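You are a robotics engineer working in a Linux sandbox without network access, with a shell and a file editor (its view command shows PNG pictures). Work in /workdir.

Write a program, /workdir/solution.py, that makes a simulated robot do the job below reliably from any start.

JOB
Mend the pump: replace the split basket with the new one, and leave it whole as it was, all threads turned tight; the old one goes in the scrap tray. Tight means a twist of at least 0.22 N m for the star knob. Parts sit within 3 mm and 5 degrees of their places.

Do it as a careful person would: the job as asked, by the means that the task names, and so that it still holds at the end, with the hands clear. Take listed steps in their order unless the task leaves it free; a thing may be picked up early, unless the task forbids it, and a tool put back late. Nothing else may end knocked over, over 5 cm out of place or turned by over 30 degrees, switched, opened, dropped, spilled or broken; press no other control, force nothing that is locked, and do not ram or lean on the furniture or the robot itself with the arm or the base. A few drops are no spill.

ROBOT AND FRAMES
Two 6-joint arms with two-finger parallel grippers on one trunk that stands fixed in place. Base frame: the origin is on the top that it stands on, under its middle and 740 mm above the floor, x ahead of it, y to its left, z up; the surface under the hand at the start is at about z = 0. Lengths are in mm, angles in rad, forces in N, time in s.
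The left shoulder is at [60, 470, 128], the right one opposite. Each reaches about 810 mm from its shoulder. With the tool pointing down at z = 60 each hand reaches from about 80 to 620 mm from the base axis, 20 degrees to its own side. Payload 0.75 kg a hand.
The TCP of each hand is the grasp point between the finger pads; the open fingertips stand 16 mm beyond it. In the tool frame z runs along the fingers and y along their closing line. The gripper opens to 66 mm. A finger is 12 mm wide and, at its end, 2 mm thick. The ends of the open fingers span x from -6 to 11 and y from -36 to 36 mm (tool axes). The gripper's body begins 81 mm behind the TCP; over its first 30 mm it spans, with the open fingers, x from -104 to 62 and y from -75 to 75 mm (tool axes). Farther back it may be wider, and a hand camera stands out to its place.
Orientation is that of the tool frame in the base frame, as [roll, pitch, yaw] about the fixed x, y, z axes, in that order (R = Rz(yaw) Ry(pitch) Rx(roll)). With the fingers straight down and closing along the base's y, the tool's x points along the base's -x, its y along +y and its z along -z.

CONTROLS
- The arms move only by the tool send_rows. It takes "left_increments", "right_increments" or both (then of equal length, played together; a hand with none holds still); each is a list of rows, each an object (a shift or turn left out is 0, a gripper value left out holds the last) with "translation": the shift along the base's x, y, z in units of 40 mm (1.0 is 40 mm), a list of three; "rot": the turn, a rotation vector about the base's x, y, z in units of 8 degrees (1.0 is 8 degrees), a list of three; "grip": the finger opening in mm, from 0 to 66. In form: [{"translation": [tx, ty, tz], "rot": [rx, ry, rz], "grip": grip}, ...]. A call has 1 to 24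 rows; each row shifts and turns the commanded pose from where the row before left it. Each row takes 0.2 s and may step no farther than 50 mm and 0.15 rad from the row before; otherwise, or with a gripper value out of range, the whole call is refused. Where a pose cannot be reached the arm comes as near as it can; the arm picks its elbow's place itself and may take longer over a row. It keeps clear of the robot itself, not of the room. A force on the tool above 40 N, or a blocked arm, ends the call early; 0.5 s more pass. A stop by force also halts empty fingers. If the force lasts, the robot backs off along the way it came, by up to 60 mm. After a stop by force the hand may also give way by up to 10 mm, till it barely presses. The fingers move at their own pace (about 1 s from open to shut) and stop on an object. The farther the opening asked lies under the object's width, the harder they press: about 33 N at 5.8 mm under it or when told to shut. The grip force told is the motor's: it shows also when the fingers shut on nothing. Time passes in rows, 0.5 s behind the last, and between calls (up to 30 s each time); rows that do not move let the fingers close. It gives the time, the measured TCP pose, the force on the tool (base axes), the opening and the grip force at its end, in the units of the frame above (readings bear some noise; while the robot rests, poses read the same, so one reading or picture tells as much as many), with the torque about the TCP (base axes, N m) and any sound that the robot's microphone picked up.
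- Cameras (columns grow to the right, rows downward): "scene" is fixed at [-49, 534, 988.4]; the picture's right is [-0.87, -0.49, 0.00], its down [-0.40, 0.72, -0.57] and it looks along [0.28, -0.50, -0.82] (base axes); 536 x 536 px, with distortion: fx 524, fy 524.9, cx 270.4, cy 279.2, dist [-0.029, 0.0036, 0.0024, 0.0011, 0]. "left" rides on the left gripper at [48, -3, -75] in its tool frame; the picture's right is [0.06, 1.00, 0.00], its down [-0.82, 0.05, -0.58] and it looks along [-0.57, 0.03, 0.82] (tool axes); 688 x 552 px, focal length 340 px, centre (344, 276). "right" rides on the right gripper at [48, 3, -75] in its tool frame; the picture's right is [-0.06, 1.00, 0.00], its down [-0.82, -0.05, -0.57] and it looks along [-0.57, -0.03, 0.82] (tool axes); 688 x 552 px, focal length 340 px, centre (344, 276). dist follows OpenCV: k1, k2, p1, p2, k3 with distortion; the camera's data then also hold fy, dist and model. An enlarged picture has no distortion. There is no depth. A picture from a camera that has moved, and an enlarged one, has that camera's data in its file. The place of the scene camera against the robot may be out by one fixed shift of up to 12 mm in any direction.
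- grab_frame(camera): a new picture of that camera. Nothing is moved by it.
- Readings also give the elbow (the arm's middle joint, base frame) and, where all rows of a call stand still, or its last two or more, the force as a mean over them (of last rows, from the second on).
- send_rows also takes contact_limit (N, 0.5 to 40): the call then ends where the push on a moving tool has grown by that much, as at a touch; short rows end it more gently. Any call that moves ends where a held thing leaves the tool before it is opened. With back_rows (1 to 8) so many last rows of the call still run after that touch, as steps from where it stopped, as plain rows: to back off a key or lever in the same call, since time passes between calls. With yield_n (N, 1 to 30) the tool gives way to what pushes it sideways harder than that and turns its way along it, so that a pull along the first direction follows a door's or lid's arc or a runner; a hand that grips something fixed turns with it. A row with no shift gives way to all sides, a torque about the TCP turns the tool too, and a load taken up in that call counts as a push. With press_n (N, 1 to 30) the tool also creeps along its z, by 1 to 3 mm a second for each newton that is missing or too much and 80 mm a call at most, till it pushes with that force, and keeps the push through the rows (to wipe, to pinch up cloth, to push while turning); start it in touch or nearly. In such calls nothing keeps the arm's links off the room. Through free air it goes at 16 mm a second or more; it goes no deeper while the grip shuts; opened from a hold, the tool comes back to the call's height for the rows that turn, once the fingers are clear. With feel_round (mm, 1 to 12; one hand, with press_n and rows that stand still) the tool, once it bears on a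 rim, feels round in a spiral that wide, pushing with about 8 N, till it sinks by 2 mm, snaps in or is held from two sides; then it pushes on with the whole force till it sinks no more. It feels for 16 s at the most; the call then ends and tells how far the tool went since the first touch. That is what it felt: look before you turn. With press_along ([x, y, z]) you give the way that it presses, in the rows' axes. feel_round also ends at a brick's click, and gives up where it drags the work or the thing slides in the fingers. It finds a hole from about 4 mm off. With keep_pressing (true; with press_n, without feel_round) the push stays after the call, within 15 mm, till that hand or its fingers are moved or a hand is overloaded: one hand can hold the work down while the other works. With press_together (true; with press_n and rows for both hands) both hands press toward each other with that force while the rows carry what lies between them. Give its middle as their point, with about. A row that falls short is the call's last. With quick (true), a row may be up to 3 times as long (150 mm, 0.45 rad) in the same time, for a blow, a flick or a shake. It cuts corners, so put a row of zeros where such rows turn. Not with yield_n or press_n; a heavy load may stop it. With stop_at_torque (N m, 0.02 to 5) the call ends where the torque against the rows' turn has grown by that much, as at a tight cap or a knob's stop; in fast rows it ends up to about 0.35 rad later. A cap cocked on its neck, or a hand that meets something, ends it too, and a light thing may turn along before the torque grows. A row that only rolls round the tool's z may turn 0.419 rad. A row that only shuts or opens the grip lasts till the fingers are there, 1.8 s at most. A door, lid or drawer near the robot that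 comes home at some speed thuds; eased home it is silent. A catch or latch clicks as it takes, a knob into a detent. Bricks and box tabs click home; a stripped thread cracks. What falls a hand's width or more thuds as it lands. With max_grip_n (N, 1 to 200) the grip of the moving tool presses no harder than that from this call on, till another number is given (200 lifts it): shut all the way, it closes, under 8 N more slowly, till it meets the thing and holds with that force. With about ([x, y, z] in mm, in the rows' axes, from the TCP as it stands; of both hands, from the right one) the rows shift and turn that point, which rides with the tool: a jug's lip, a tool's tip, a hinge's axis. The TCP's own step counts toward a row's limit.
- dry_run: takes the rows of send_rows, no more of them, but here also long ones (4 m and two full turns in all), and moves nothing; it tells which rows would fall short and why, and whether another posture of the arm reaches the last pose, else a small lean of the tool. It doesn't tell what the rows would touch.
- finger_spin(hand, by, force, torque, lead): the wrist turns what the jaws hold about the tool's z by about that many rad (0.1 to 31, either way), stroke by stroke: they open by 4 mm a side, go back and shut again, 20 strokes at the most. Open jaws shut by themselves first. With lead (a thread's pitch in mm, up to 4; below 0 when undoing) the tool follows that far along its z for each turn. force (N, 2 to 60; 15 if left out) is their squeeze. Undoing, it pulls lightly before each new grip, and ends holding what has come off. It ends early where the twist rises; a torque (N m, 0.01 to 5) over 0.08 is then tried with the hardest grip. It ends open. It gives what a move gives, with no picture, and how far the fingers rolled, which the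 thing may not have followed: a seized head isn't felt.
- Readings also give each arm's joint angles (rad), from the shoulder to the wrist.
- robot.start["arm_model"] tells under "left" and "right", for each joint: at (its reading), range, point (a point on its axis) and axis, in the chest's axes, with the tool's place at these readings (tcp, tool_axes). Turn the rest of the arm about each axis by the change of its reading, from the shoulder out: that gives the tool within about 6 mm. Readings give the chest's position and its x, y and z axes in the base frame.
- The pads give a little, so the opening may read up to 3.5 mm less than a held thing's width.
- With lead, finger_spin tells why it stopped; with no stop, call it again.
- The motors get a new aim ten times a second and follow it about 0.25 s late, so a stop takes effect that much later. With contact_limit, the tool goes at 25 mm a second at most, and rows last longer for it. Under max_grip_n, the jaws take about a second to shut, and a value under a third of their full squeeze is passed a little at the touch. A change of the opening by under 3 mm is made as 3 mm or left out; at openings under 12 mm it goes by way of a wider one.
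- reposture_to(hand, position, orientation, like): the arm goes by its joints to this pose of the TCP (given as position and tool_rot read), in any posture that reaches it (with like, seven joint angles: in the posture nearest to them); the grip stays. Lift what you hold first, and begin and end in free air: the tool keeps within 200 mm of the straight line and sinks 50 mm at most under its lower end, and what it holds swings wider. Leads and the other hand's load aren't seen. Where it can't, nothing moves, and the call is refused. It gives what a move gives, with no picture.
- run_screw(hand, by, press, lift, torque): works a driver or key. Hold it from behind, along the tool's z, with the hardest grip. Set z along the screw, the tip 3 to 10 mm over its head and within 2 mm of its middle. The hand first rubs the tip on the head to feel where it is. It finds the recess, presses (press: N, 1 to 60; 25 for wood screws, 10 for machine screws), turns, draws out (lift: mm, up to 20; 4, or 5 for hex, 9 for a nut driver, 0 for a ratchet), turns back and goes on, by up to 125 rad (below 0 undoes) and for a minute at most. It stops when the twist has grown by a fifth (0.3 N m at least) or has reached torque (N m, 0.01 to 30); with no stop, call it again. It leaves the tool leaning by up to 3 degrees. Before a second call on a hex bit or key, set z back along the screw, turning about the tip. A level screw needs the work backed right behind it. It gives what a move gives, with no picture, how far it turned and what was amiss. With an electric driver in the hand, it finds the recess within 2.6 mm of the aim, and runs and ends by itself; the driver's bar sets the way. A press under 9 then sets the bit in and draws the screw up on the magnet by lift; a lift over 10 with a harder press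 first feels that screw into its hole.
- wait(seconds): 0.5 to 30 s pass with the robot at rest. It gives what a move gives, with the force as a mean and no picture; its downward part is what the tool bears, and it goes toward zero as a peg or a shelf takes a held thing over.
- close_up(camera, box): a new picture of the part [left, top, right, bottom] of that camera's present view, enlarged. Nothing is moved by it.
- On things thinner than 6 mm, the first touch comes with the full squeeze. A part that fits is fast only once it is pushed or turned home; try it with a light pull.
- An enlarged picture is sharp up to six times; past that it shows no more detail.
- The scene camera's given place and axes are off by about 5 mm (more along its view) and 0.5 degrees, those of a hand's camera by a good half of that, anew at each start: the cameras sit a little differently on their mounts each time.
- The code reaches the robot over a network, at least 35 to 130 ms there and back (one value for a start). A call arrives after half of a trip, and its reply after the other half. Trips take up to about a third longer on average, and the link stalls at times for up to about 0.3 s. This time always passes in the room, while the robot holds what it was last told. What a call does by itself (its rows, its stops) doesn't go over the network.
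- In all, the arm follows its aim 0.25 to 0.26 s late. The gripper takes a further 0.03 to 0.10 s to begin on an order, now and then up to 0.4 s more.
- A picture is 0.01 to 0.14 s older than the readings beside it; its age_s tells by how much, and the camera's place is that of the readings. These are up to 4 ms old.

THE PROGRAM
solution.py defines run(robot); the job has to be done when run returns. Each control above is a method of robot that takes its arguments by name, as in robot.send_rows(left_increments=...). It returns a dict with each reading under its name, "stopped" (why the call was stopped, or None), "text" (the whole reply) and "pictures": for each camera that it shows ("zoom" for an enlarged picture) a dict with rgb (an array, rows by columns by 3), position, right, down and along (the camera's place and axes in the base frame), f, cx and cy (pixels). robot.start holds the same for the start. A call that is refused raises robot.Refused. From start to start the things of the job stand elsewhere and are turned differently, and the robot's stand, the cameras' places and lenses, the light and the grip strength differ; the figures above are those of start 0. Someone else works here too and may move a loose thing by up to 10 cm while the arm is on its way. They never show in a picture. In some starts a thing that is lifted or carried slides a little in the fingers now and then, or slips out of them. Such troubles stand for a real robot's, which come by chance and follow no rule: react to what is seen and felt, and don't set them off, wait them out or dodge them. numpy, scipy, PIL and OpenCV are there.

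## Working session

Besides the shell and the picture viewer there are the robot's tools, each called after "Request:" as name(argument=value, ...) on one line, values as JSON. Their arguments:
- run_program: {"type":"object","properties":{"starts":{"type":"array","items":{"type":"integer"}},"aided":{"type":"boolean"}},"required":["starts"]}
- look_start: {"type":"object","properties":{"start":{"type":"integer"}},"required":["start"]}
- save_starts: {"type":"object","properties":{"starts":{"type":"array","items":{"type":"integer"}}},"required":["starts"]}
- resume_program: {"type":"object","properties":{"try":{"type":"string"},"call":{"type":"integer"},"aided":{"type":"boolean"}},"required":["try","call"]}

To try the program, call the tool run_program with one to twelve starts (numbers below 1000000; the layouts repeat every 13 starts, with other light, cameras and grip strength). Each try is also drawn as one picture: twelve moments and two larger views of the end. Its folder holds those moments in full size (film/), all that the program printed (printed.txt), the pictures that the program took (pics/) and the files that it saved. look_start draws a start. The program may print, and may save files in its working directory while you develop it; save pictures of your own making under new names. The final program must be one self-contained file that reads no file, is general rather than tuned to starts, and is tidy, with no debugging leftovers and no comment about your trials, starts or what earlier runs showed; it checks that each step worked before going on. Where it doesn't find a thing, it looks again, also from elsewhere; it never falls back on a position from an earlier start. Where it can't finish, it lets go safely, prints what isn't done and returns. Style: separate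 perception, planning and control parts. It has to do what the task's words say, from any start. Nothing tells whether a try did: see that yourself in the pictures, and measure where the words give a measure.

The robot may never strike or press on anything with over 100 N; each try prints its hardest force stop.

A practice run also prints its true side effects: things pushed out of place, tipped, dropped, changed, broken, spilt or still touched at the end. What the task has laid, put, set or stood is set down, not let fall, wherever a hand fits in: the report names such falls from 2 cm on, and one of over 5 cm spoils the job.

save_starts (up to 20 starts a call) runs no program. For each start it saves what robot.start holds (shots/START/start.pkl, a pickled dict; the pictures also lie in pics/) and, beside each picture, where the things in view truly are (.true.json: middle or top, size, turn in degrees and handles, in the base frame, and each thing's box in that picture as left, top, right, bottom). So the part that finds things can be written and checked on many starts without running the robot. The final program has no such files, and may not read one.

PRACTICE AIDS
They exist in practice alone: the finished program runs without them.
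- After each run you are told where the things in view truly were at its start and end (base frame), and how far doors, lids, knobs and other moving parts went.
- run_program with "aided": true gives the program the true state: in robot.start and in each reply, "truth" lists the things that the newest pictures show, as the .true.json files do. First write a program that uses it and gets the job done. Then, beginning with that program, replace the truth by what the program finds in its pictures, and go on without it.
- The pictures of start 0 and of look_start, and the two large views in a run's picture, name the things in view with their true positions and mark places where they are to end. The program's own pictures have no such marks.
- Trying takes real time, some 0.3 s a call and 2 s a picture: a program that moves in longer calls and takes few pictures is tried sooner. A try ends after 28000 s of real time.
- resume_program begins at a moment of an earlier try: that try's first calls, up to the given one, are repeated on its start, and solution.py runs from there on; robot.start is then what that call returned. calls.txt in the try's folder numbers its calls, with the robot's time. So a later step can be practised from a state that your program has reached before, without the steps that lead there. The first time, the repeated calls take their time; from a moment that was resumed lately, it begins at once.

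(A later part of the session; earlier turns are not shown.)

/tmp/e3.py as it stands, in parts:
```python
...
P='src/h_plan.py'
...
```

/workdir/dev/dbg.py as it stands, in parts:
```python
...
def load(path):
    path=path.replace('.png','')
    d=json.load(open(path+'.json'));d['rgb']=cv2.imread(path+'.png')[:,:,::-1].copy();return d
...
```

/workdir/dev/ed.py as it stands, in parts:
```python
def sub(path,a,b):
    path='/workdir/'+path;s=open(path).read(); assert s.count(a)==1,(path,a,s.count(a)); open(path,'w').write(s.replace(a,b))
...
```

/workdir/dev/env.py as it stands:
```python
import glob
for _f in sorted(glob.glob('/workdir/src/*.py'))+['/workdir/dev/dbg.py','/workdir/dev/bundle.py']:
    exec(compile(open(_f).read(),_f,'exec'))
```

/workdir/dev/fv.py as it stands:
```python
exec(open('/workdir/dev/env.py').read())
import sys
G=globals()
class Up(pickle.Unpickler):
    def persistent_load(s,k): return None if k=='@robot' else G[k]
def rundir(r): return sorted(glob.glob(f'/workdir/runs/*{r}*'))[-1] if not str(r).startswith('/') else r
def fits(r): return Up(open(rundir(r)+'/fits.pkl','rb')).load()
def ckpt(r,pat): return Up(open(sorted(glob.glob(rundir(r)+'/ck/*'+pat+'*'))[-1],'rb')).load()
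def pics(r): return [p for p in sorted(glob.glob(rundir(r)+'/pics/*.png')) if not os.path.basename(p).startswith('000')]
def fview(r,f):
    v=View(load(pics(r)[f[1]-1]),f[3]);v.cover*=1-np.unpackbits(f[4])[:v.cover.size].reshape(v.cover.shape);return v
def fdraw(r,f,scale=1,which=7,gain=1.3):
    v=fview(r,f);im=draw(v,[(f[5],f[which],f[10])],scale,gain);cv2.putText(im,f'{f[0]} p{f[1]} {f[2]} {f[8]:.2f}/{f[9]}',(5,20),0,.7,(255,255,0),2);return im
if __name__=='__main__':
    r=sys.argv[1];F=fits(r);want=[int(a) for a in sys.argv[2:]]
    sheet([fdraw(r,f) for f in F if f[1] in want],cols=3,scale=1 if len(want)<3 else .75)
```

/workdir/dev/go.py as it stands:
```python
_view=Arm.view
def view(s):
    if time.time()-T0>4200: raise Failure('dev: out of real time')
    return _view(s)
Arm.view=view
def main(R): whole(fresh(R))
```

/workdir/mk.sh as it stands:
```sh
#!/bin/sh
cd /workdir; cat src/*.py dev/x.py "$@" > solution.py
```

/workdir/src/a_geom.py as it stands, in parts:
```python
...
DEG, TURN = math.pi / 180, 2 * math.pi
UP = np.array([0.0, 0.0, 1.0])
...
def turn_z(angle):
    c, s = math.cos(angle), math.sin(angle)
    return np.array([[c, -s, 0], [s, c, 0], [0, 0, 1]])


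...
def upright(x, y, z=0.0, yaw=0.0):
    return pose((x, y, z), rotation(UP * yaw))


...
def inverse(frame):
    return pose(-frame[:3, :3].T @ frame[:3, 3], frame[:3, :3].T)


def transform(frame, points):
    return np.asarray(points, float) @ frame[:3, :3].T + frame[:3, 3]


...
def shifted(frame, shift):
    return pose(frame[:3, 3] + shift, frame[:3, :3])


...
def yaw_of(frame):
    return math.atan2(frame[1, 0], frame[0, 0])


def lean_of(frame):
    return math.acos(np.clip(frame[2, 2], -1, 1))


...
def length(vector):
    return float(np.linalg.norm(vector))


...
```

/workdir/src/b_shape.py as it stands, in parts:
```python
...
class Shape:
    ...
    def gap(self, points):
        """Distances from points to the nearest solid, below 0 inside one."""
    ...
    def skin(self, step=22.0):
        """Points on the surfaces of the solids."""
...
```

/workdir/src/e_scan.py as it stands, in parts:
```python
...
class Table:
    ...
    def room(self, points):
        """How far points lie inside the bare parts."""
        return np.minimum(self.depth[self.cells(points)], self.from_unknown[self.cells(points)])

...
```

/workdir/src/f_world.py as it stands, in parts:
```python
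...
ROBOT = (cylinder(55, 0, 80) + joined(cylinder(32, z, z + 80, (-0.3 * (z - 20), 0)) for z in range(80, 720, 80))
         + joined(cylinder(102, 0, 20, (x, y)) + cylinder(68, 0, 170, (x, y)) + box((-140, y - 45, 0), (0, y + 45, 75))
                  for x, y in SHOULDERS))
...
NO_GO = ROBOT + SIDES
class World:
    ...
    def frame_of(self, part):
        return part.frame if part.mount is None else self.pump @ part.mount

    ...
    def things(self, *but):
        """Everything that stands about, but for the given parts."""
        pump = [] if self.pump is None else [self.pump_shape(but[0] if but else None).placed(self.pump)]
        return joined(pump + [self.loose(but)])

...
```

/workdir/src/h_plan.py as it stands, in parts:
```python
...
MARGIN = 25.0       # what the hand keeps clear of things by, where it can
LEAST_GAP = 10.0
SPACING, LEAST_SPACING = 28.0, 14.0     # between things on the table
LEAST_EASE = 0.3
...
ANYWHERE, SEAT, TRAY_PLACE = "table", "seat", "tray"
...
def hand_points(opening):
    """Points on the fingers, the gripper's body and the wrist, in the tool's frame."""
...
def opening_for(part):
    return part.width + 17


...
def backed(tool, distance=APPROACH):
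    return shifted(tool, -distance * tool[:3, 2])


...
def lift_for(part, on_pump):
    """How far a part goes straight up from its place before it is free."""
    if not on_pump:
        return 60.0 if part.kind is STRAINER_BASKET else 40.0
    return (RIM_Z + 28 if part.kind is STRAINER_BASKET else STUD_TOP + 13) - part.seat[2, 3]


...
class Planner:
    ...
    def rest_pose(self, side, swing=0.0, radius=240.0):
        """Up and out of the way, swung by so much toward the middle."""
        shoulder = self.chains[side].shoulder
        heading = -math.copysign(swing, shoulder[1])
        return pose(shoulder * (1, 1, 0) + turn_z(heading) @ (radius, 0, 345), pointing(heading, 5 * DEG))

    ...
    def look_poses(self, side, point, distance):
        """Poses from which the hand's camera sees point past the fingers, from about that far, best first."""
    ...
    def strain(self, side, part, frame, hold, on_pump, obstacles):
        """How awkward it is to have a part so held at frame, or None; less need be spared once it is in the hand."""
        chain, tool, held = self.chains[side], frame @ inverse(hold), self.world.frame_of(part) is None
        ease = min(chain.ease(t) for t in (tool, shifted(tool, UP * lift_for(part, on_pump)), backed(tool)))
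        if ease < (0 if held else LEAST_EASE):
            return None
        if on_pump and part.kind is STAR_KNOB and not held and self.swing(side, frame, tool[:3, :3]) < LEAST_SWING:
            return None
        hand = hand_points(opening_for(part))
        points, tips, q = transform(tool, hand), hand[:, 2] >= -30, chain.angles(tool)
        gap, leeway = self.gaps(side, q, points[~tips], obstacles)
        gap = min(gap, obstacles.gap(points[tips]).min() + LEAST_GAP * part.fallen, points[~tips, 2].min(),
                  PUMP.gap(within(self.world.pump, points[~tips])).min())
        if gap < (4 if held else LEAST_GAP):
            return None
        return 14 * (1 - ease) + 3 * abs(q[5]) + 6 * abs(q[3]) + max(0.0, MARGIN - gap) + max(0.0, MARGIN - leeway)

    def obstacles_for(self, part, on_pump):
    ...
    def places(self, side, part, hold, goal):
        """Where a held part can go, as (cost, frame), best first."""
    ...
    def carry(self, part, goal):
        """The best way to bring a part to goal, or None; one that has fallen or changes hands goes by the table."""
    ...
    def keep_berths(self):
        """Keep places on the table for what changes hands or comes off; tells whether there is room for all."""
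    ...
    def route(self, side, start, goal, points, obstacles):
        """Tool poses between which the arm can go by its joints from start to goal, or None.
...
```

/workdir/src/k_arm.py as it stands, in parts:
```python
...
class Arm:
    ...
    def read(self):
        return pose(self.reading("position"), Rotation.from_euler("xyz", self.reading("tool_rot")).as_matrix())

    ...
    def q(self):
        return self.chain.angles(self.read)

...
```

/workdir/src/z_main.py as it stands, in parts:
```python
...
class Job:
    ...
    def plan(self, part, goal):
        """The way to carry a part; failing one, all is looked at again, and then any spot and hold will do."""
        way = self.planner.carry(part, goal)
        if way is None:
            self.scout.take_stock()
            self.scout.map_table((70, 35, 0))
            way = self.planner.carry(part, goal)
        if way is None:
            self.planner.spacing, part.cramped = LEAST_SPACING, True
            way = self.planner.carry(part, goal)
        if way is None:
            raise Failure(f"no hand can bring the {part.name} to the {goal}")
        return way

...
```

```bash
cd /workdir; python3 - <<'E'
exec(open('dev/ed.py').read())
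sub('src/h_plan.py','''        return 14 * (1 - ease) + 3 * abs(q[5]) + 6 * abs(q[3]) + max(0.0, MARGIN - gap) + max(0.0, MARGIN - leeway)
''','''        hard_to_retake = held and not on_pump and (gap < LEAST_GAP + 4 or ease < LEAST_EASE)
        return (14 * (1 - ease) + 3 * abs(q[5]) + 6 * abs(q[3]) + max(0.0, MARGIN - gap) + max(0.0, MARGIN - leeway)
                + 60 * hard_to_retake)
''')
sub('src/z_main.py','''            self.planner.spacing, part.cramped = LEAST_SPACING, True
''','''            self.planner.spacing, part.cramped, part.berth = LEAST_SPACING, True, None
''')
E
cat > /tmp/p193b.py <<'E'
exec(open('/workdir/dev/fv.py').read().split("if __name__")[0])
def brief(f): return None if f is None else np.round(np.r_[f[:3,3],math.degrees(yaw_of(f)),math.degrees(lean_of(f))],1)
n,J=ckpt('040_start193','0145');W,P=J.world,J.planner
b=W.bar;c=P.carry(b,ANYWHERE);b.mount=None
for k,f in P.places('left',b,c.hold,ANYWHERE)[:5]: print(round(k),brief(f))
n,J=ckpt('040_start193','0333');W,P=J.world,J.planner
b=W.bar;P.spacing,b.cramped,b.berth=LEAST_SPACING,True,None
c=P.carry(b,SEAT);b.frame=None;b.cramped=False
for k,f in P.places('left',b,c.hold,ANYWHERE)[:5]: print(round(k),brief(f))
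E
python3 /tmp/p193b.py; cat dev/ps4.py | head -60; cat dev/mc.py | head -70
```

```text
46 [320.  560.    0.   19.1   0. ]
47 [300.  560.    0.   20.5   0. ]
48 [320.  560.    0.  -10.9   0. ]
48 [300.  560.    0.   -9.5   0. ]
52 [280.  560.    0.   22.2   0. ]
18 [340.  320.    0.  -58.2   0. ]
20 [360.  320.    0.  -86.6   0. ]
21 [360.  320.    0.   63.4   0. ]
22 [360.  300.    0.  -59.5   0. ]
23 [360.  320.    0.  -56.6   0. ]
# planner-only walk through the job: least leeway on each route
exec(open('/workdir/dev/fv.py').read().split("if __name__")[0])
import time
def walk(r):
    n,J=Up(open(sorted(glob.glob(rundir(r)+'/ck/*star_knob_table*'))[0],'rb')).load();W,P=J.world,J.planner;t0=time.time();out=[]
    print(r,int(r.split('start')[1])%13,'berths',P.keep_berths(),end=' ')
    at={s:P.rest_pose(s) for s in P.chains}
    def go(side,goal,pts):
        rt=P.route(side,at[side],goal,pts,W.things()+NO_GO);ch=P.chains[side]
        if rt is None: at[side]=goal;return 'X'
        qs=[ch.angles(p) for p in [at[side]]+rt];at[side]=goal
        m=min(P.gaps(side,q,transform(ch.tool(q),pts),NO_GO)[1] for a,b in zip(qs,qs[1:]) for q in np.linspace(a,b,15))
        return '%d'%m if m<10 else '.'
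    for part,goal in J.steps:
        for _ in range(3):
            c=P.carry(part,goal)
            if c is None: out.append('NONE');break
            f,on=W.frame_of(part),part.mount is not None;s=''
            for o in P.chains:
                if o!=c.side and length((at[o]-P.rest_pose(o))[:3,3])>1: s+='r'+go(o,P.rest_pose(o),hand_points(OPEN))+' '
            look=next(P.look_poses(c.side,f[:3,3]+UP*60,280),None)
            s+='L? ' if look is None else 'l'+go(c.side,look,hand_points(OPEN))+' '
            s+=go(c.side,backed(f@inverse(c.hold)),hand_points(opening_for(part)))
            part.frame=part.mount=None;at[c.side]=shifted(f@inverse(c.hold),UP*lift_for(part,on))
            dst=c.relay if c.relay is not None else P.places(c.side,part,c.hold,c.goal)[0][1]
            pts=np.vstack([hand_points(part.kind.width),transform(c.hold,part.kind.shape.skin())])
            s+=' '+go(c.side,shifted(dst@inverse(c.hold),UP*lift_for(part,c.goal==SEAT)),pts)
            at[c.side]=backed(dst@inverse(c.hold))
            if c.goal==SEAT: part.mount,part.berth=part.seat,None
            else: part.frame=dst
            out.append('%s%s c%d t%d %s'%(part.name[:2] if 'st' not in part.name[:2] else part.name.split()[1][:2],c.side[0].upper(),c.cost,tilt_of(c.hold)/DEG,s))
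            if c.goal==goal:break
    print('%.0fs\n   '%(time.time()-t0),' | '.join(out),flush=True)
for r in sys.argv[1:]: walk(r)
exec(open('/workdir/dev/fv.py').read().split("if __name__")[0])
import time
what=sys.argv[1];N=int(sys.argv[2]);rng=np.random.default_rng(5)
res={}
t0=time.time()
for d in sorted(glob.glob('/workdir/runs/034_*')):
    pat={'knob':'*star_knob_table*','basket':'*new_basket_seat*','bar':'*clamp_bar_table*','lid':'*strainer_lid_table*'}[what]
    n,J=Up(open(sorted(glob.glob(d+'/ck/'+pat))[0],'rb')).load();W,P=J.world,J.planner;P.spacing=LEAST_SPACING
    part={'knob':W.knobs[0],'basket':W.new,'bar':W.bar,'lid':W.lid}[what];kind=part.kind
    a=(W.pump@part.seat)[:3,3]*(1,1,0);b=(part.frame if what=='basket' else part.berth)[:3,3]
    k=0
    while k<N:
        p=a+(b-a)*rng.random()+np.r_[rng.normal(0,90,2),0];lean=rng.choice({'knob':(57,57,90,180,0),'basket':(82,),'bar':(0,),'lid':(0,)}[what])
        fr=upright(*p,rng.random()*TURN)@kind.resting(lean)@upright(0,0,0,rng.random()*TURN)
        part.frame=part.mount=None
        if (W.things(part)+ROBOT).gap(transform(fr,kind.whole.skin(8))).min()<1 or W.table.room(p[None])[0]<0: continue
        k+=1;W.note_landing(part,fr);part.cramped=True
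        t1=time.time();c=P.carry(part,ANYWHERE);ok='none' if c is None else 'carry' if c.relay is None else 'shift';ok=='carry' or print(ok,lean,'%.0fs'%(time.time()-t1),c and (round(c.cost),c.relay[:2,3].round(),round(tilt_of(fr@inverse(c.hold))/DEG)),flush=True)
        if c is None and hasattr(P,'shift') and P.shift(part) is not None: ok='shift'
        res.setdefault(int(lean),[]).append(ok)
        if ok=='none' and len(sys.argv)>3: print(d[-3:],p[:2].round(),lean,round(bearing(fr[:3,2])/DEG),'pump',W.pump[:2,3].round(),'gap',round(W.things(part).gap(transform(fr,kind.whole.skin(8))).min()))
print(what,{l:{k:v.count(k) for k in set(v)} for l,v in res.items()},'%.0fs'%(time.time()-t0))
```

```bash
cd /workdir; cat > dev/ps5.py <<'E'
# noisy planner-only walks with moved things
exec(open('/workdir/dev/fv.py').read().split("if __name__")[0])
import time
def brief(f): return None if f is None else np.round(np.r_[f[:2,3],math.degrees(yaw_of(f))]).astype(int).tolist()
def walk(r,seed):
    rng=np.random.default_rng(seed)
    n,J=Up(open(sorted(glob.glob(r+'/ck/*star_knob_table*'))[0],'rb')).load();W,P=J.world,J.planner;t0=time.time();out=[]
    P.spacing=SPACING
    J.scout.take_stock=lambda:out.append('STOCK');J.scout.map_table=lambda s:None
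    if not P.keep_berths():
        P.spacing=LEAST_SPACING;out.append('tight')
        if not P.keep_berths(): return 'FAIL berths'
    at={s:P.rest_pose(s) for s in P.chains}
    def way(side,goal,pts):
        rt=P.route(side,at[side],goal,pts,W.things()+NO_GO)
        if rt: at[side]=goal
        return bool(rt)
    def look(side,p,d): return any(way(side,g,hand_points(45.0)) for g in P.look_poses(side,p,d))
    def noise(f,s=1.2): return f@upright(*rng.normal(0,s,2),0,rng.normal(0,.01))
    def meddle(part):
        for _ in range(30):
            d=turn_z(rng.random()*TURN)@(rng.uniform(30,100),0,0);f=shifted(part.frame,d)@upright(0,0,0,rng.normal(0,.3))
            sk=transform(f,part.kind.shape.skin())
            if (W.things(part)+ROBOT).gap(sk).min()>6 and W.table.room(sk*(1,1,0)).min()>0: part.frame=f;out.append('moved %s %s'%(part.name,brief(f)));return
    for part,goal in J.steps:
        for k in range(8):
            if k==0 and part.frame is not None and rng.random()<.45: meddle(part)
            if k==0 and part is W.old and rng.random()<.3: meddle(W.tray)
            try: c=J.plan(part,goal)
            except Failure as e: return 'FAIL %s %s'%(e,out)
            f,on,fallen=W.frame_of(part),part.mount is not None,part.fallen
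            for o in P.chains:
                if o!=c.side and length((at[o]-P.rest_pose(o))[:3,3])>1 and not way(o,P.rest_pose(o),hand_points(45.0)): out.append('norest');at[o]=P.rest_pose(o)
            if (on or goal==SEAT) and not look(c.side,transform(W.pump,UP*200),260):
                out.append('nolookpump');at[c.side]=backed(at[c.side])
                if not look(c.side,transform(W.pump,UP*200),260): return 'FAIL lookpump %s %s'%(part.name,out)
            if not on and not look(c.side,transform(f,2*part.kind.middle),280): out.append('nolook '+part.name)
            if not way(c.side,backed(f@inverse(c.hold)),hand_points(opening_for(part))): return 'FAIL reach %s %s %s'%(part.name,brief(f),out)
            part.frame=part.mount=None;part.cramped=False;at[c.side]=shifted(f@inverse(c.hold),UP*lift_for(part,on))
            pts=np.vstack([hand_points(part.kind.width),transform(c.hold,part.kind.shape.skin())])
            opts=[c.relay] if c.relay is not None else [x for _,x in P.places(c.side,part,c.hold,c.goal)][:12]
            dst=next((x for x in opts if way(c.side,shifted(x@inverse(c.hold),UP*lift_for(part,c.goal==SEAT)),pts)),None)
            if dst is None: return 'FAIL hover %s %s %d %s'%(part.name,c.goal,len(opts),out)
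            at[c.side]=backed(dst@inverse(c.hold))
            if c.goal==SEAT: part.mount,part.berth=part.seat,None;W.pump=noise(W.pump,.7)
            else: part.frame=noise(dst)
            if c.cost>90: out.append('cost %d %s'%(c.cost,part.name))
            if c.goal==goal:break
        else: return 'FAIL loop %s %s'%(part.name,out)
    out=[o for o in out if not o.startswith('moved')]
    return 'ok %.0fs %s'%(time.time()-t0,out or '')
if __name__=='__main__':
    seed=int(sys.argv[1])
    for r in sys.argv[2:]:
        s=int(r.split('start')[1]);print(r[-12:],s%13,seed,walk(r,seed*1000+s),flush=True)
E
export OMP_NUM_THREADS=1 OPENBLAS_NUM_THREADS=1; (timeout 560 python3 dev/ps5.py 1 runs/040_* > /tmp/w1.txt 2>&1 &) ; timeout 560 python3 dev/ps5.py 1 runs/039_* > /tmp/w2.txt 2>&1; sleep 5; cat /tmp/w1.txt /tmp/w2.txt | cut -c1-330
```

```text
040_start175 6 1 ok 93s ['nolookpump']
040_start185 3 1 ok 32s 
040_start186 4 1 ok 80s 
040_start187 5 1 ok 30s 
040_start188 6 1 ok 24s 
040_start189 7 1 ok 28s 
040_start190 8 1 ok 97s 
040_start191 9 1 ok 42s 
040_start192 10 1 ok 26s 
040_start193 11 1 ok 78s 
039_start173 4 1 ok 28s 
039_start174 5 1 ok 25s 
039_start175 6 1 ok 95s ['nolookpump']
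039_start176 7 1 ok 40s 
039_start177 8 1 ok 33s 
039_start178 9 1 ok 38s 
039_start179 10 1 ok 32s 
039_start180 11 1 ok 70s ['STOCK']
039_start181 12 1 ok 51s ['cost 111 new basket']
039_start182 0 1 ok 98s 
```

```bash
cd /workdir; pkill -f ps5.py; ./mk.sh dev/go.py; cp -r src bak/src_041; export OMP_NUM_THREADS=1 OPENBLAS_NUM_THREADS=1; nohup nice -n 19 sh -c 'for s in 2 3 4 5 6; do python3 dev/ps5.py $s runs/040_* ; done' > /tmp/w1.txt 2>&1 &
cd /workdir; export OMP_NUM_THREADS=1 OPENBLAS_NUM_THREADS=1; nohup nice -n 19 sh -c 'for s in 2 3 4 5 6; do python3 dev/ps5.py $s runs/039_* ; done' > /tmp/w2.txt 2>&1 &
sleep 1
```

```text
(no output)
```

Request:
run_program(starts=[193,196,197,198,199,200,201,202,203,204,205,206], aided=true)

```text
start 193: the program ran to its end; ended at 1140 s after 559 calls; force stops 0; side effects: none; picture: runs/041_start193/film.png
truly, at the start (base frame, mm): pool pump middle [250.0, 153.0, 117.0], turned 135.0 degrees; new basket middle [-44.0, 135.0, 64.0], turned -27.0 degrees; strainer lid middle [302.0, 102.0, 184.0], turned 135.0 degrees; clamp bar middle [302.0, 102.0, 216.0], turned -135.0 degrees; star knob middle [361.0, 161.0, 237.0], turned 135.0 degrees; star knob middle [243.0, 42.0, 237.0], turned 135.0 degrees; split basket middle [302.0, 102.0, 117.0], turned 135.0 degrees; scrap tray top [0.0, -185.0, 4.0], turned 90.0 degrees
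truly, at the end (base frame, mm): pool pump middle [250.0, 154.0, 117.0], turned 136.0 degrees; new basket middle [302.0, 103.0, 117.0], turned -44.0 degrees; strainer lid middle [302.0, 104.0, 184.0], turned 136.0 degrees; clamp bar middle [303.0, 103.0, 216.0], turned -135.0 degrees; star knob middle [361.0, 163.0, 237.0], turned 146.0 degrees; star knob middle [244.0, 43.0, 237.0], turned 95.0 degrees; split basket middle [-3.0, -185.0, 68.0], turned -137.0 degrees; scrap tray top [0.0, -185.0, 4.0], turned 90.0 degrees
real 1294 steps left 0

start 196: the program ran to its end; ended at 1126 s after 561 calls; force stops 0; side effects: none; picture: runs/041_start196/film.png
truly, at the start (base frame, mm): pool pump middle [179.0, 27.0, 117.0], turned -92.0 degrees; new basket middle [367.0, -331.0, 64.0], turned -114.0 degrees; strainer lid middle [183.0, 100.0, 184.0], turned -92.0 degrees; clamp bar middle [183.0, 100.0, 216.0], turned -2.0 degrees; star knob middle [99.0, 103.0, 237.0], turned -92.0 degrees; star knob middle [266.0, 96.0, 237.0], turned -92.0 degrees; split basket middle [183.0, 100.0, 117.0], turned -92.0 degrees; scrap tray top [420.0, -12.0, 4.0], turned 120.0 degrees; scrap tray middle [420.0, -12.0, 18.0], turned 120.0 degrees
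truly, at the end (base frame, mm): pool pump middle [180.0, 27.0, 117.0], turned -92.0 degrees; new basket middle [183.0, 99.0, 117.0], turned 87.0 degrees; strainer lid middle [183.0, 99.0, 184.0], turned -93.0 degrees; clamp bar middle [182.0, 101.0, 216.0], turned -3.0 degrees; star knob middle [99.0, 103.0, 237.0], turned -62.0 degrees; star knob middle [267.0, 96.0, 237.0], turned -76.0 degrees; split basket middle [421.0, -14.0, 68.0], turned -54.0 degrees; scrap tray top [420.0, -12.0, 4.0], turned 120.0 degrees; garden sliding door middle [567.0, 763.0, 394.0], slid to 1250.0 (shut 0.0, open 1250.0)
truly, parts that move: garden sliding door slides from 0 (shut) to 1250 (open) mm: 1250 at the start, 1250 to 1250 on the way, 1250 at the end
While bringing the new basket to the seat: the new basket is not where it was.
real 1204 steps left 0

start 197: the program ran to its end; ended at 1803 s after 712 calls; force stops 0; side effects: none; picture: runs/041_start197/film.png
truly, at the start (base frame, mm): pool pump middle [328.0, -125.0, 117.0], turned -146.0 degrees; new basket middle [263.0, -365.0, 64.0], turned 88.0 degrees; strainer lid middle [388.0, -84.0, 184.0], turned -146.0 degrees; clamp bar middle [388.0, -84.0, 216.0], turned -56.0 degrees; star knob middle [341.0, -14.0, 237.0], turned -146.0 degrees; star knob middle [436.0, -153.0, 237.0], turned -146.0 degrees; split basket middle [388.0, -84.0, 117.0], turned -146.0 degrees; scrap tray top [400.0, 185.0, 4.0], turned -90.0 degrees; garden sliding door middle [567.0, 763.0, 394.0], slid to 1250.0 (shut 0.0, open 1250.0); leaflet middle [612.0, 310.0, 133.0], turned -92.0 degrees; scrap tray middle [400.0, 185.0, 18.0], turned -90.0 degrees
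truly, at the end (base frame, mm): pool pump middle [329.0, -126.0, 117.0], turned -146.0 degrees; new basket middle [389.0, -86.0, 117.0], turned 37.0 degrees; strainer lid middle [388.0, -85.0, 184.0], turned -145.0 degrees; clamp bar middle [389.0, -86.0, 216.0], turned -56.0 degrees; star knob middle [342.0, -16.0, 237.0], turned -127.0 degrees; star knob middle [436.0, -155.0, 237.0], turned -177.0 degrees; split basket middle [403.0, 188.0, 68.0], turned -131.0 degrees; scrap tray top [400.0, 185.0, 4.0], turned -90.0 degrees; garden sliding door middle [567.0, 763.0, 394.0], slid to 1250.0 (shut 0.0, open 1250.0); leaflet middle [612.0, 310.0, 133.0], turned -92.0 degrees
truly, parts that move: garden sliding door slides from 0 (shut) to 1250 (open) mm: 1250 at the start, 1250 to 1250 on the way, 1250 at the end
real 1909 steps left 0

start 198: the program ran to its end; ended at 1911 s after 710 calls; force stops 0; side effects: pump knob on the floor; picture: runs/041_start198/film.png
truly, at the start (base frame, mm): pool pump middle [199.0, -110.0, 117.0], turned -98.0 degrees; new basket middle [459.0, -138.0, 64.0], turned 78.0 degrees; strainer lid middle [209.0, -38.0, 184.0], turned -98.0 degrees; clamp bar middle [209.0, -38.0, 216.0], turned -8.0 degrees; star knob middle [126.0, -27.0, 237.0], turned -98.0 degrees; star knob middle [292.0, -49.0, 237.0], turned -98.0 degrees; split basket middle [209.0, -38.0, 117.0], turned -98.0 degrees; scrap tray top [431.0, 130.0, 4.0], turned 73.0 degrees; leaflet middle [644.0, 360.0, 133.0], turned -91.0 degrees
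truly, at the end (base frame, mm): pool pump middle [199.0, -111.0, 117.0], turned -98.0 degrees; new basket middle [208.0, -38.0, 117.0], turned 86.0 degrees; strainer lid middle [209.0, -39.0, 184.0], turned -97.0 degrees; clamp bar middle [208.0, -38.0, 216.0], turned -8.0 degrees; star knob middle [292.0, -49.0, 237.0], turned -98.0 degrees; split basket middle [432.0, 128.0, 68.0], turned -14.0 degrees; scrap tray top [431.0, 130.0, 4.0], turned 73.0 degrees; leaflet middle [644.0, 360.0, 133.0], turned -91.0 degrees
truly, parts that move: garden sliding door slides from 0 (shut) to 1250 (open) mm: 1250 at the start, 1250 to 1250 on the way, 1250 at the end
While bringing the star knob to the seat: the fingers missed the star knob.
FAILED the star knob is nowhere to be seen
real 2117 steps left 1

start 199: the program ran to its end; ended at 1417 s after 610 calls; force stops 0; side effects: none; picture: runs/041_start199/film.png
truly, at the start (base frame, mm): pool pump middle [236.0, -118.0, 117.0], turned -82.0 degrees; new basket middle [341.0, -390.0, 64.0], turned -94.0 degrees; strainer lid middle [226.0, -46.0, 184.0], turned -82.0 degrees; clamp bar middle [226.0, -46.0, 216.0], turned 8.0 degrees; star knob middle [143.0, -57.0, 237.0], turned -82.0 degrees; star knob middle [310.0, -35.0, 237.0], turned -82.0 degrees; split basket middle [226.0, -46.0, 117.0], turned -82.0 degrees; scrap tray top [400.0, 185.0, 4.0], turned -90.0 degrees; garden sliding door middle [567.0, 763.0, 394.0], slid to 1250.0 (shut 0.0, open 1250.0); leaflet middle [617.0, 316.0, 133.0], turned -88.0 degrees; scrap tray middle [400.0, 185.0, 18.0], turned -90.0 degrees
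truly, at the end (base frame, mm): pool pump middle [234.0, -120.0, 117.0], turned -81.0 degrees; new basket middle [222.0, -48.0, 117.0], turned 104.0 degrees; strainer lid middle [222.0, -48.0, 184.0], turned -80.0 degrees; clamp bar middle [222.0, -47.0, 216.0], turned 8.0 degrees; star knob middle [140.0, -60.0, 237.0], turned -52.0 degrees; star knob middle [306.0, -35.0, 237.0], turned -100.0 degrees; split basket middle [403.0, 186.0, 68.0], turned -40.0 degrees; scrap tray top [400.0, 185.0, 4.0], turned -90.0 degrees; garden sliding door middle [567.0, 763.0, 394.0], slid to 1250.0 (shut 0.0, open 1250.0); leaflet middle [617.0, 316.0, 133.0], turned -88.0 degrees
truly, parts that move: garden sliding door slides from 0 (shut) to 1250 (open) mm: 1250 at the start, 1250 to 1250 on the way, 1250 at the end
real 1501 steps left 0

start 200: the program ran to its end; ended at 1387 s after 640 calls; force stops 0; side effects: none; picture: runs/041_start200/film.png
truly, at the start (base frame, mm): pool pump middle [191.0, -97.0, 117.0], turned -85.0 degrees; new basket middle [431.0, -334.0, 64.0], turned -77.0 degrees; strainer lid middle [184.0, -24.0, 184.0], turned -85.0 degrees; clamp bar middle [184.0, -24.0, 216.0], turned 5.0 degrees; star knob middle [101.0, -32.0, 237.0], turned -85.0 degrees; star knob middle [268.0, -16.0, 237.0], turned -85.0 degrees; split basket middle [184.0, -24.0, 117.0], turned -85.0 degrees; scrap tray top [400.0, 185.0, 4.0], turned -90.0 degrees; garden sliding door middle [567.0, 763.0, 394.0], slid to 1250.0 (shut 0.0, open 1250.0); scrap tray middle [400.0, 185.0, 18.0], turned -90.0 degrees
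truly, at the end (base frame, mm): pool pump middle [190.0, -97.0, 117.0], turned -84.0 degrees; new basket middle [183.0, -24.0, 117.0], turned 96.0 degrees; strainer lid middle [182.0, -25.0, 184.0], turned -84.0 degrees; clamp bar middle [182.0, -25.0, 216.0], turned 5.0 degrees; star knob middle [99.0, -33.0, 237.0], turned -92.0 degrees; star knob middle [267.0, -16.0, 237.0], turned -82.0 degrees; split basket middle [402.0, 185.0, 68.0], turned -41.0 degrees; scrap tray top [400.0, 185.0, 4.0], turned -90.0 degrees; garden sliding door middle [567.0, 763.0, 394.0], slid to 1250.0 (shut 0.0, open 1250.0)
truly, parts that move: garden sliding door slides from 0 (shut) to 1250 (open) mm: 1250 at the start, 1250 to 1250 on the way, 1250 at the end
real 1488 steps left 0

start 201: the program ran to its end; ended at 1417 s after 613 calls; force stops 0; side effects: none; picture: runs/041_start201/film.png
truly, at the start (base frame, mm): pool pump middle [272.0, -103.0, 117.0], turned -85.0 degrees; new basket middle [339.0, -468.0, 64.0], turned -84.0 degrees; strainer lid middle [265.0, -30.0, 184.0], turned -85.0 degrees; clamp bar middle [265.0, -30.0, 216.0], turned 5.0 degrees; star knob middle [182.0, -38.0, 237.0], turned -85.0 degrees; star knob middle [349.0, -22.0, 237.0], turned -85.0 degrees; split basket middle [265.0, -30.0, 117.0], turned -85.0 degrees; scrap tray top [400.0, 185.0, 4.0], turned -90.0 degrees; garden sliding door middle [567.0, 763.0, 394.0], slid to 1250.0 (shut 0.0, open 1250.0); scrap tray middle [400.0, 185.0, 18.0], turned -90.0 degrees
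truly, at the end (base frame, mm): pool pump middle [270.0, -103.0, 117.0], turned -84.0 degrees; new basket middle [263.0, -30.0, 117.0], turned 95.0 degrees; strainer lid middle [263.0, -30.0, 184.0], turned -89.0 degrees; clamp bar middle [263.0, -30.0, 216.0], turned 5.0 degrees; star knob middle [179.0, -39.0, 237.0], turned -68.0 degrees; star knob middle [346.0, -22.0, 237.0], turned -93.0 degrees; split basket middle [398.0, 180.0, 68.0], turned -8.0 degrees; scrap tray top [400.0, 185.0, 4.0], turned -90.0 degrees; garden sliding door middle [567.0, 763.0, 394.0], slid to 1250.0 (shut 0.0, open 1250.0)
truly, parts that move: garden sliding door slides from 0 (shut) to 1250 (open) mm: 1250 at the start, 1250 to 1250 on the way, 1250 at the end
real 1471 steps left 0

start 202: the program ran to its end; ended at 1412 s after 597 calls; force stops 0; side effects: none; picture: runs/041_start202/film.png
truly, at the start (base frame, mm): pool pump middle [278.0, -112.0, 117.0], turned -39.0 degrees; new basket middle [382.0, -446.0, 64.0], turned 80.0 degrees; strainer lid middle [222.0, -66.0, 184.0], turned -39.0 degrees; clamp bar middle [222.0, -66.0, 216.0], turned 51.0 degrees; star knob middle [169.0, -131.0, 237.0], turned -39.0 degrees; star knob middle [275.0, -1.0, 237.0], turned -39.0 degrees; split basket middle [222.0, -66.0, 117.0], turned -39.0 degrees; scrap tray top [400.0, 185.0, 4.0], turned -90.0 degrees; garden sliding door middle [567.0, 763.0, 394.0], slid to 1250.0 (shut 0.0, open 1250.0); scrap tray middle [400.0, 185.0, 18.0], turned -90.0 degrees
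truly, at the end (base frame, mm): pool pump middle [278.0, -112.0, 117.0], turned -39.0 degrees; new basket middle [221.0, -67.0, 117.0], turned -39.0 degrees; strainer lid middle [221.0, -67.0, 184.0], turned -39.0 degrees; clamp bar middle [222.0, -65.0, 216.0], turned 50.0 degrees; star knob middle [168.0, -131.0, 237.0], turned -20.0 degrees; star knob middle [275.0, -1.0, 237.0], turned -43.0 degrees; split basket middle [400.0, 184.0, 68.0], turned -10.0 degrees; garden sliding door middle [567.0, 763.0, 394.0], slid to 1250.0 (shut 0.0, open 1250.0)
truly, parts that move: garden sliding door slides from 0 (shut) to 1250 (open) mm: 1250 at the start, 1250 to 1250 on the way, 1250 at the end
real 1475 steps left 0

start 203: the program ran to its end; ended at 1995 s after 785 calls; force stops 0; side effects: none; picture: runs/041_start203/film.png
truly, at the start (base frame, mm): pool pump middle [261.0, -70.0, 117.0], turned -90.0 degrees; new basket middle [76.0, -212.0, 64.0], turned 17.0 degrees; strainer lid middle [261.0, 3.0, 184.0], turned -90.0 degrees; clamp bar middle [261.0, 3.0, 216.0], turned 0.0 degrees; star knob middle [177.0, 3.0, 237.0], turned -90.0 degrees; star knob middle [345.0, 3.0, 237.0], turned -90.0 degrees; split basket middle [261.0, 3.0, 117.0], turned -90.0 degrees; scrap tray top [250.0, 235.0, 4.0], turned -90.0 degrees; leaflet middle [463.0, 339.0, 133.0], turned -87.0 degrees; garden sliding door middle [417.0, 813.0, 394.0], slid to 1250.0 (shut 0.0, open 1250.0); scrap tray middle [250.0, 235.0, 18.0], turned -90.0 degrees
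truly, at the end (base frame, mm): pool pump middle [258.0, -72.0, 117.0], turned -89.0 degrees; new basket middle [257.0, 2.0, 117.0], turned -89.0 degrees; strainer lid middle [258.0, 1.0, 184.0], turned -90.0 degrees; clamp bar middle [256.0, 1.0, 216.0], turned 1.0 degrees; star knob middle [173.0, -1.0, 237.0], turned -80.0 degrees; star knob middle [341.0, 2.0, 237.0], turned -101.0 degrees; split basket middle [249.0, 234.0, 68.0], turned -81.0 degrees; scrap tray top [250.0, 235.0, 4.0], turned -90.0 degrees; leaflet middle [463.0, 339.0, 133.0], turned -87.0 degrees; garden sliding door middle [417.0, 813.0, 394.0], slid to 1250.0 (shut 0.0, open 1250.0); scrap tray middle [250.0, 235.0, 18.0], turned -90.0 degrees
truly, parts that move: garden sliding door slides from 0 (shut) to 1250 (open) mm: 1250 at the start, 1250 to 1250 on the way, 1250 at the end
real 2125 steps left 0

start 204: the program ran to its end; ended at 1022 s after 538 calls; force stops 0; side effects: none; picture: runs/041_start204/film.png
truly, at the start (base frame, mm): pool pump middle [186.0, 13.0, 117.0], turned -88.0 degrees; new basket middle [383.0, -212.0, 64.0], turned -4.0 degrees; strainer lid middle [184.0, 86.0, 184.0], turned -88.0 degrees; clamp bar middle [184.0, 86.0, 216.0], turned 2.0 degrees; star knob middle [100.0, 83.0, 237.0], turned -88.0 degrees; star knob middle [268.0, 88.0, 237.0], turned -88.0 degrees; split basket middle [184.0, 86.0, 117.0], turned -88.0 degrees; scrap tray top [400.0, 285.0, 4.0], turned -90.0 degrees; scrap tray middle [400.0, 285.0, 18.0], turned -90.0 degrees
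truly, at the end (base frame, mm): pool pump middle [186.0, 13.0, 117.0], turned -89.0 degrees; new basket middle [184.0, 87.0, 117.0], turned -89.0 degrees; strainer lid middle [185.0, 86.0, 184.0], turned -89.0 degrees; clamp bar middle [183.0, 87.0, 216.0], turned 1.0 degrees; star knob middle [100.0, 84.0, 237.0], turned -154.0 degrees; star knob middle [268.0, 88.0, 237.0], turned -74.0 degrees; split basket middle [387.0, 287.0, 68.0], turned -89.0 degrees; scrap tray middle [400.0, 285.0, 18.0], turned -90.0 degrees
truly, parts that move: garden sliding door slides from 0 (shut) to 1250 (open) mm: 1250 at the start, 1250 to 1250 on the way, 1250 at the end
real 1109 steps left 0

start 205: the program ran to its end; ended at 1116 s after 558 calls; force stops 0; side effects: none; picture: runs/041_start205/film.png
truly, at the start (base frame, mm): pool pump middle [237.0, -148.0, 117.0], turned -63.0 degrees; new basket middle [296.0, -483.0, 64.0], turned -90.0 degrees; strainer lid middle [204.0, -83.0, 184.0], turned -63.0 degrees; clamp bar middle [204.0, -83.0, 216.0], turned 27.0 degrees; star knob middle [129.0, -121.0, 237.0], turned -63.0 degrees; star knob middle [280.0, -46.0, 237.0], turned -63.0 degrees; split basket middle [204.0, -83.0, 117.0], turned -63.0 degrees; scrap tray top [400.0, 185.0, 4.0], turned -90.0 degrees; garden sliding door middle [567.0, 763.0, 394.0], slid to 1250.0 (shut 0.0, open 1250.0); scrap tray middle [400.0, 185.0, 18.0], turned -90.0 degrees; leaflet middle [624.0, 262.0, 133.0], turned -86.0 degrees
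truly, at the end (base frame, mm): pool pump middle [236.0, -149.0, 117.0], turned -63.0 degrees; new basket middle [204.0, -83.0, 117.0], turned 117.0 degrees; strainer lid middle [204.0, -84.0, 184.0], turned -63.0 degrees; clamp bar middle [203.0, -83.0, 216.0], turned 26.0 degrees; star knob middle [128.0, -122.0, 237.0], turned -43.0 degrees; star knob middle [278.0, -46.0, 237.0], turned -41.0 degrees; split basket middle [399.0, 184.0, 68.0], turned -11.0 degrees; scrap tray top [400.0, 185.0, 4.0], turned -90.0 degrees; garden sliding door middle [567.0, 763.0, 394.0], slid to 1250.0 (shut 0.0, open 1250.0)
truly, parts that move: garden sliding door slides from 0 (shut) to 1250 (open) mm: 1250 at the start, 1250 to 1250 on the way, 1250 at the end
real 1170 steps left 0

start 206: the program ran to its end; ended at 1365 s after 706 calls; force stops 0; side effects: none; picture: runs/041_start206/film.png
truly, at the start (base frame, mm): pool pump middle [250.0, 153.0, 117.0], turned 135.0 degrees; new basket middle [-44.0, 135.0, 64.0], turned -27.0 degrees; strainer lid middle [302.0, 102.0, 184.0], turned 135.0 degrees; clamp bar middle [302.0, 102.0, 216.0], turned -135.0 degrees; star knob middle [361.0, 161.0, 237.0], turned 135.0 degrees; star knob middle [243.0, 42.0, 237.0], turned 135.0 degrees; split basket middle [302.0, 102.0, 117.0], turned 135.0 degrees; scrap tray top [0.0, -185.0, 4.0], turned 90.0 degrees
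truly, at the end (base frame, mm): pool pump middle [249.0, 153.0, 117.0], turned 135.0 degrees; new basket middle [301.0, 101.0, 117.0], turned -46.0 degrees; strainer lid middle [301.0, 103.0, 184.0], turned 135.0 degrees; clamp bar middle [301.0, 101.0, 216.0], turned -136.0 degrees; star knob middle [360.0, 161.0, 237.0], turned 155.0 degrees; star knob middle [241.0, 42.0, 237.0], turned 144.0 degrees; split basket middle [-6.0, -186.0, 68.0], turned 42.0 degrees
truly, parts that move: garden sliding door slides from 0 (shut) to 1250 (open) mm: 1250 at the start, 1250 to 1250 on the way, 1250 at the end
While bringing the star knob to the table: the star knob finds no stand there.
While bringing the star knob to the table: the star knob finds no stand there.
While bringing the star knob to the table: the star knob finds no stand there.
real 1395 steps left 0
```

```bash
cd /workdir; cat /tmp/w1.txt /tmp/w2.txt | grep -v " ok [0-9]*s $" | cut -c1-300; cat /tmp/w1.txt /tmp/w2.txt | wc -l; N=$(grep -n "!! Mishap" runs/041_start198/notes.txt | head -1 | cut -d: -f1); sed -n "$((N-42)),$((N+12))p" runs/041_start198/notes.txt | cut -c1-190
```

```text
040_start175 6 2 ok 286s ['nolookpump', 'cost 150 star knob']
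040_start194 12 2 ok 87s ['cost 125 new basket', 'cost 97 new basket']
040_start175 6 3 ok 161s ['nolookpump', 'cost 108 star knob']
040_start186 4 3 ok 99s ['cost 93 star knob']
040_start187 5 3 ok 46s ['STOCK']
040_start188 6 3 FAIL no hand can bring the clamp bar to the seat ['moved clamp bar [336, -316, 33]', 'STOCK']
040_start191 9 3 ok 66s ['STOCK', 'cost 96 star knob']
040_start194 12 3 ok 129s ['cost 125 new basket', 'cost 98 new basket', 'STOCK']
039_start175 6 2 ok 212s ['nolookpump', 'cost 150 star knob']
039_start181 12 2 ok 77s ['cost 111 new basket']
039_start182 0 2 ok 225s ['cost 143 star knob']
039_start183 1 2 ok 152s ['cost 122 new basket', 'cost 122 new basket', 'cost 122 new basket', 'cost 91 new basket', 'cost 92 star knob']
039_start175 6 3 ok 156s ['nolookpump', 'cost 108 star knob']
039_start181 12 3 ok 64s ['cost 111 new basket']
039_start183 1 3 ok 82s ['cost 122 new basket']
039_start175 6 4 ok 121s ['nolookpump', 'cost 133 star knob']
51
 470  ===== star knob seat t 1224.6 real 1373
 471    plan right tilt 4 cost 48 None
 471    # find pump
 472      swept left 1 p [295.4 471.  349. ] [-4.6  0.9  4.   0.4 -0.9 -0.2] F [-1.9, -1.4, -2.7] tw 0.05 w 42.5 0.0
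 473     swept right 1 p [188.  -80.  369.7] [ 0.5  0.7 -0.4  0.2 -0.1 -0.1] F [1.6, 4.1, 3.6] tw -0.00 w 52.0 0.0
 474      match right (1.5, 0.5) 0.88/276 [-0.2  0.4  0.2 -0.1  0.1 -0.4] pic 98
 474     ->  [203.  -33.    0.  -97.2   0. ] err [-8.1  1.6  2.1  1.1  2.5  0.5]
 474    pump [203.  -33.    0.  -97.2   0. ] true [([210.0, -39.0, 184.0], -97.0, 0)] [([200.0, -111.0, 117.0], -98.0, 0)]
 474    # find star knob
 475     swept right 2 p [ 328.1 -301.7  220.2] [ 1.7 -0.7  0.7  0.  -0.2  0.1] F [-0.9, -0.9, -1.4] tw 0.02 w 52.0 0.1
 476      match right (12, 5) 0.81/89 [ 0.4  0.5  0.2  0.  -0.   0.2] pic 99
 476     ->  [ 361.8 -278.3    0.  -102.2    0. ] err [-4.8  7.9  1.4  2.5  1.5 -1. ]
 476    star knob believed [ 361.8 -278.3   13.4 -102.2    0. ] true [([312.0, 395.0, 15.0], 28.0, 0), ([364.0, -285.0, 15.0], -103.0, 0)]
 476    plan right tilt 4 cost 48 None
 476    # take right
 476     # reach right
 478       swept right 2 p [ 359.6 -280.3   60. ] [ 0.2 -0.5 -0.9 -0.3  0.2  0.4] F [-1.5, 0.2, -1.1] tw -0.02 w 56.0 0.0
 479        match right (4, 2) 0.87/86 [-0.2  0.1  0.1 -0.  -0.  -0.1] pic 100
 479       ->  [ 361.6 -278.1    0.  -102.2    0. ] err [-3.6  7.1  0.8  2.1  1.3 -2.3]
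 479      star knob believed [ 361.6 -278.1   13.4 -102.2    0. ] true [([312.0, 395.0, 15.0], 28.0, 0), ([364.0, -285.0, 15.0], -103.0, 0)]
 479      settled p [ 359.6 -280.3   60. ] [ 0.4 -0.6 -0.9 -0.3  0.2  0.4] F [-1.5, 0.2, -1.1] tw -0.02 w 56.0 0.0
 481      settled p [ 361.2 -278.7   25.3] [-0.1 -0.4 -0.7  0.   0.1  0.2] F [-1.2, 0.1, -0.1] tw 0.01 w 56.0 0.1
 482     clasp p [ 361.5 -278.6   25.4]  F [0.2, 0.3, 0.7] tw -0.03 w 37.5 33.1
 483     lifted p [ 362.5 -278.7   65.3]  F [-1.4, -0.4, -1.5] tw -0.01 w 37.5 33.1
 484      fit part 1.00/59 [ 0.3  0.1 -0.2  0.3 -0.7 -0. ] pic 101
 484     held star knob [ 363.3 -278.4   53.1 -102.3    0.9] true [([312.0, 395.0, 15.0], 28.0, 0), ([365.0, -286.0, 54.0], -103.0, 0)] hold [ 0.8 -0.1 25.6]
 486    swept right 4 p [285.5 -47.4 271.6] [-0.4 -3.2 -0.6 -0.1 -0.2 -0.4] F [-1.0, -3.7, -3.1] tw 0.03 w 37.5 33.0
 487    # fit_on right
 488      fit part 1.00/57 [-0.1 -0.1  0.1 -0.2 -0.2  0.4] pic 103
 488     held star knob [285.8 -46.9 259.6 -72.8   0.4] true [([312.0, 395.0, 15.0], 28.0, 0), ([292.0, -53.0, 261.0], -74.0, 1)] hold [ 0.9 -0.1 25.5]
 488      match right (1.5, 0.5) 0.91/103 [-0.2 -1.6 -0.1 -0.3  0.  -0.1] pic 103
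 488     ->  [202.9 -33.4   0.  -97.2   0. ] err [-7.8  3.7  2.2  1.6  2.4 -0. ]
 488     settled p [285.6 -47.3 271.6] [-0.5 -2.8  0.  -0.2 -0.3  0. ] F [-1.0, -3.7, -3.1] tw 0.03 w 37.5 33.0
 490      fit part 0.95/58 [-0.2 -0.4  0.2 -0.7  0.1  0.1] pic 104
 490     held star knob [287.6 -45.3 247.3 -73.1   1.1] true [([312.0, 395.0, 15.0], 28.0, 0), ([294.0, -52.0, 248.0], -74.0, 1)] hold [ 1.3 -0.1 25.2]
 490      match right (1.5, 0.5) 0.92/96 [-0.2 -0.2  0.3 -0.1 -0.  -0. ] pic 104
 490     ->  [202.8 -33.1   0.  -97.2   0. ] err [-7.9  3.8  2.3  1.6  2.4 -0.1]
 492     settled p [286.4 -44.5 261.5] [ 0.3 -0.6 -0.4 -0.1  0.1 -0. ] F [1.0, 3.2, 0.9] tw 0.01 w 37.5 33.2
 496     lowered 0.5 p [286.4 -44.  256.3] [ 0.4 -0.1  0.5  1.  -0.7 -0. ] F [1.0, 3.1, -0.9] tw -0.02 w 37.5 33.3
 497     stroke 0.60 -> 0.60 False z230.4 p [286.1 -43.8 256.2] [ 0.4 -0.  -0.1  0.2 -0.3 -0. ] F [1.5, 3.2, -3.8] tw 0.05 w 37.5 33.3
 499      clasp p [286.1 -43.8 256.2]  F [3.7, 5.7, 4.3] tw 0.04 w 38.2 4.3
 500          REPLY send_rows ['stopped in row 9 (right hand): the held thing left the tool; the commanded pose is now the measured one']
 500       !! Mishap send stopped in row 9 (right hand): the held thing left the tool; the commanded pose is now the measured one
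 501     comes_off False p [284.9 -45.  284.7]  F [0.3, 0.8, 0.4] tw -0.01 w 55.5 0.2
 501     # reach right
 504       swept right 1 p [281.3 -46.3 295. ] [-3.5 -0.3  3.7 -0.3  0.1 -0.1] F [-2.3, -3.8, -2.5] tw -0.02 w 55.5 0.1
 505        match right (1.5, 0.5) 0.89/186 [ 0.3 -0.9  0.6 -0.2  0.  -0.2] pic 105
 505       ->  [203.2 -33.    0.  -97.2   0. ] err [-7.7  3.   1.9  1.5  2.3  0.3]
 505       fit part 0.90/87 [-0.1 -0.2  0.7  0.  -0.  -0.4] pic 105
 505      star knob believed [ 286.4  -43.7  243.8 -107.8    0. ] true [([312.0, 395.0, 15.0], 28.0, 0), ([293.0, -50.0, 245.0], -109.0, 0)]
 506      settled p [282.6 -47.2 292. ] [-2.5 -1.   0.7 -0.5  0.2 -0.4] F [-1.8, -3.0, -2.5] tw -0.05 w 55.5 0.0
 510      settled p [285.8 -44.7 257.6] [-0.4 -0.7  1.2 -0.2 -0.3 -0.4] F [-1.9, -3.4, -3.2] tw 0.00 w 55.5 0.0
 510     # screw swing 1.40
 514      settled p [286.2 -43.4 259.3] [-0.5  0.5  2.9  0.5 -0.2  0. ] F [0.2, 0.2, 0.8] tw 0.04 w 55.5 0.0
 516      stroke 1.40 -> 2.80 False z229.8 p [287.1 -43.7 258.6] [ 1.  -0.1  2.8 -0.9 -0.   0. ] F [2.3, 2.5, 1.6] tw 0.03 w 38.5 9.2
```

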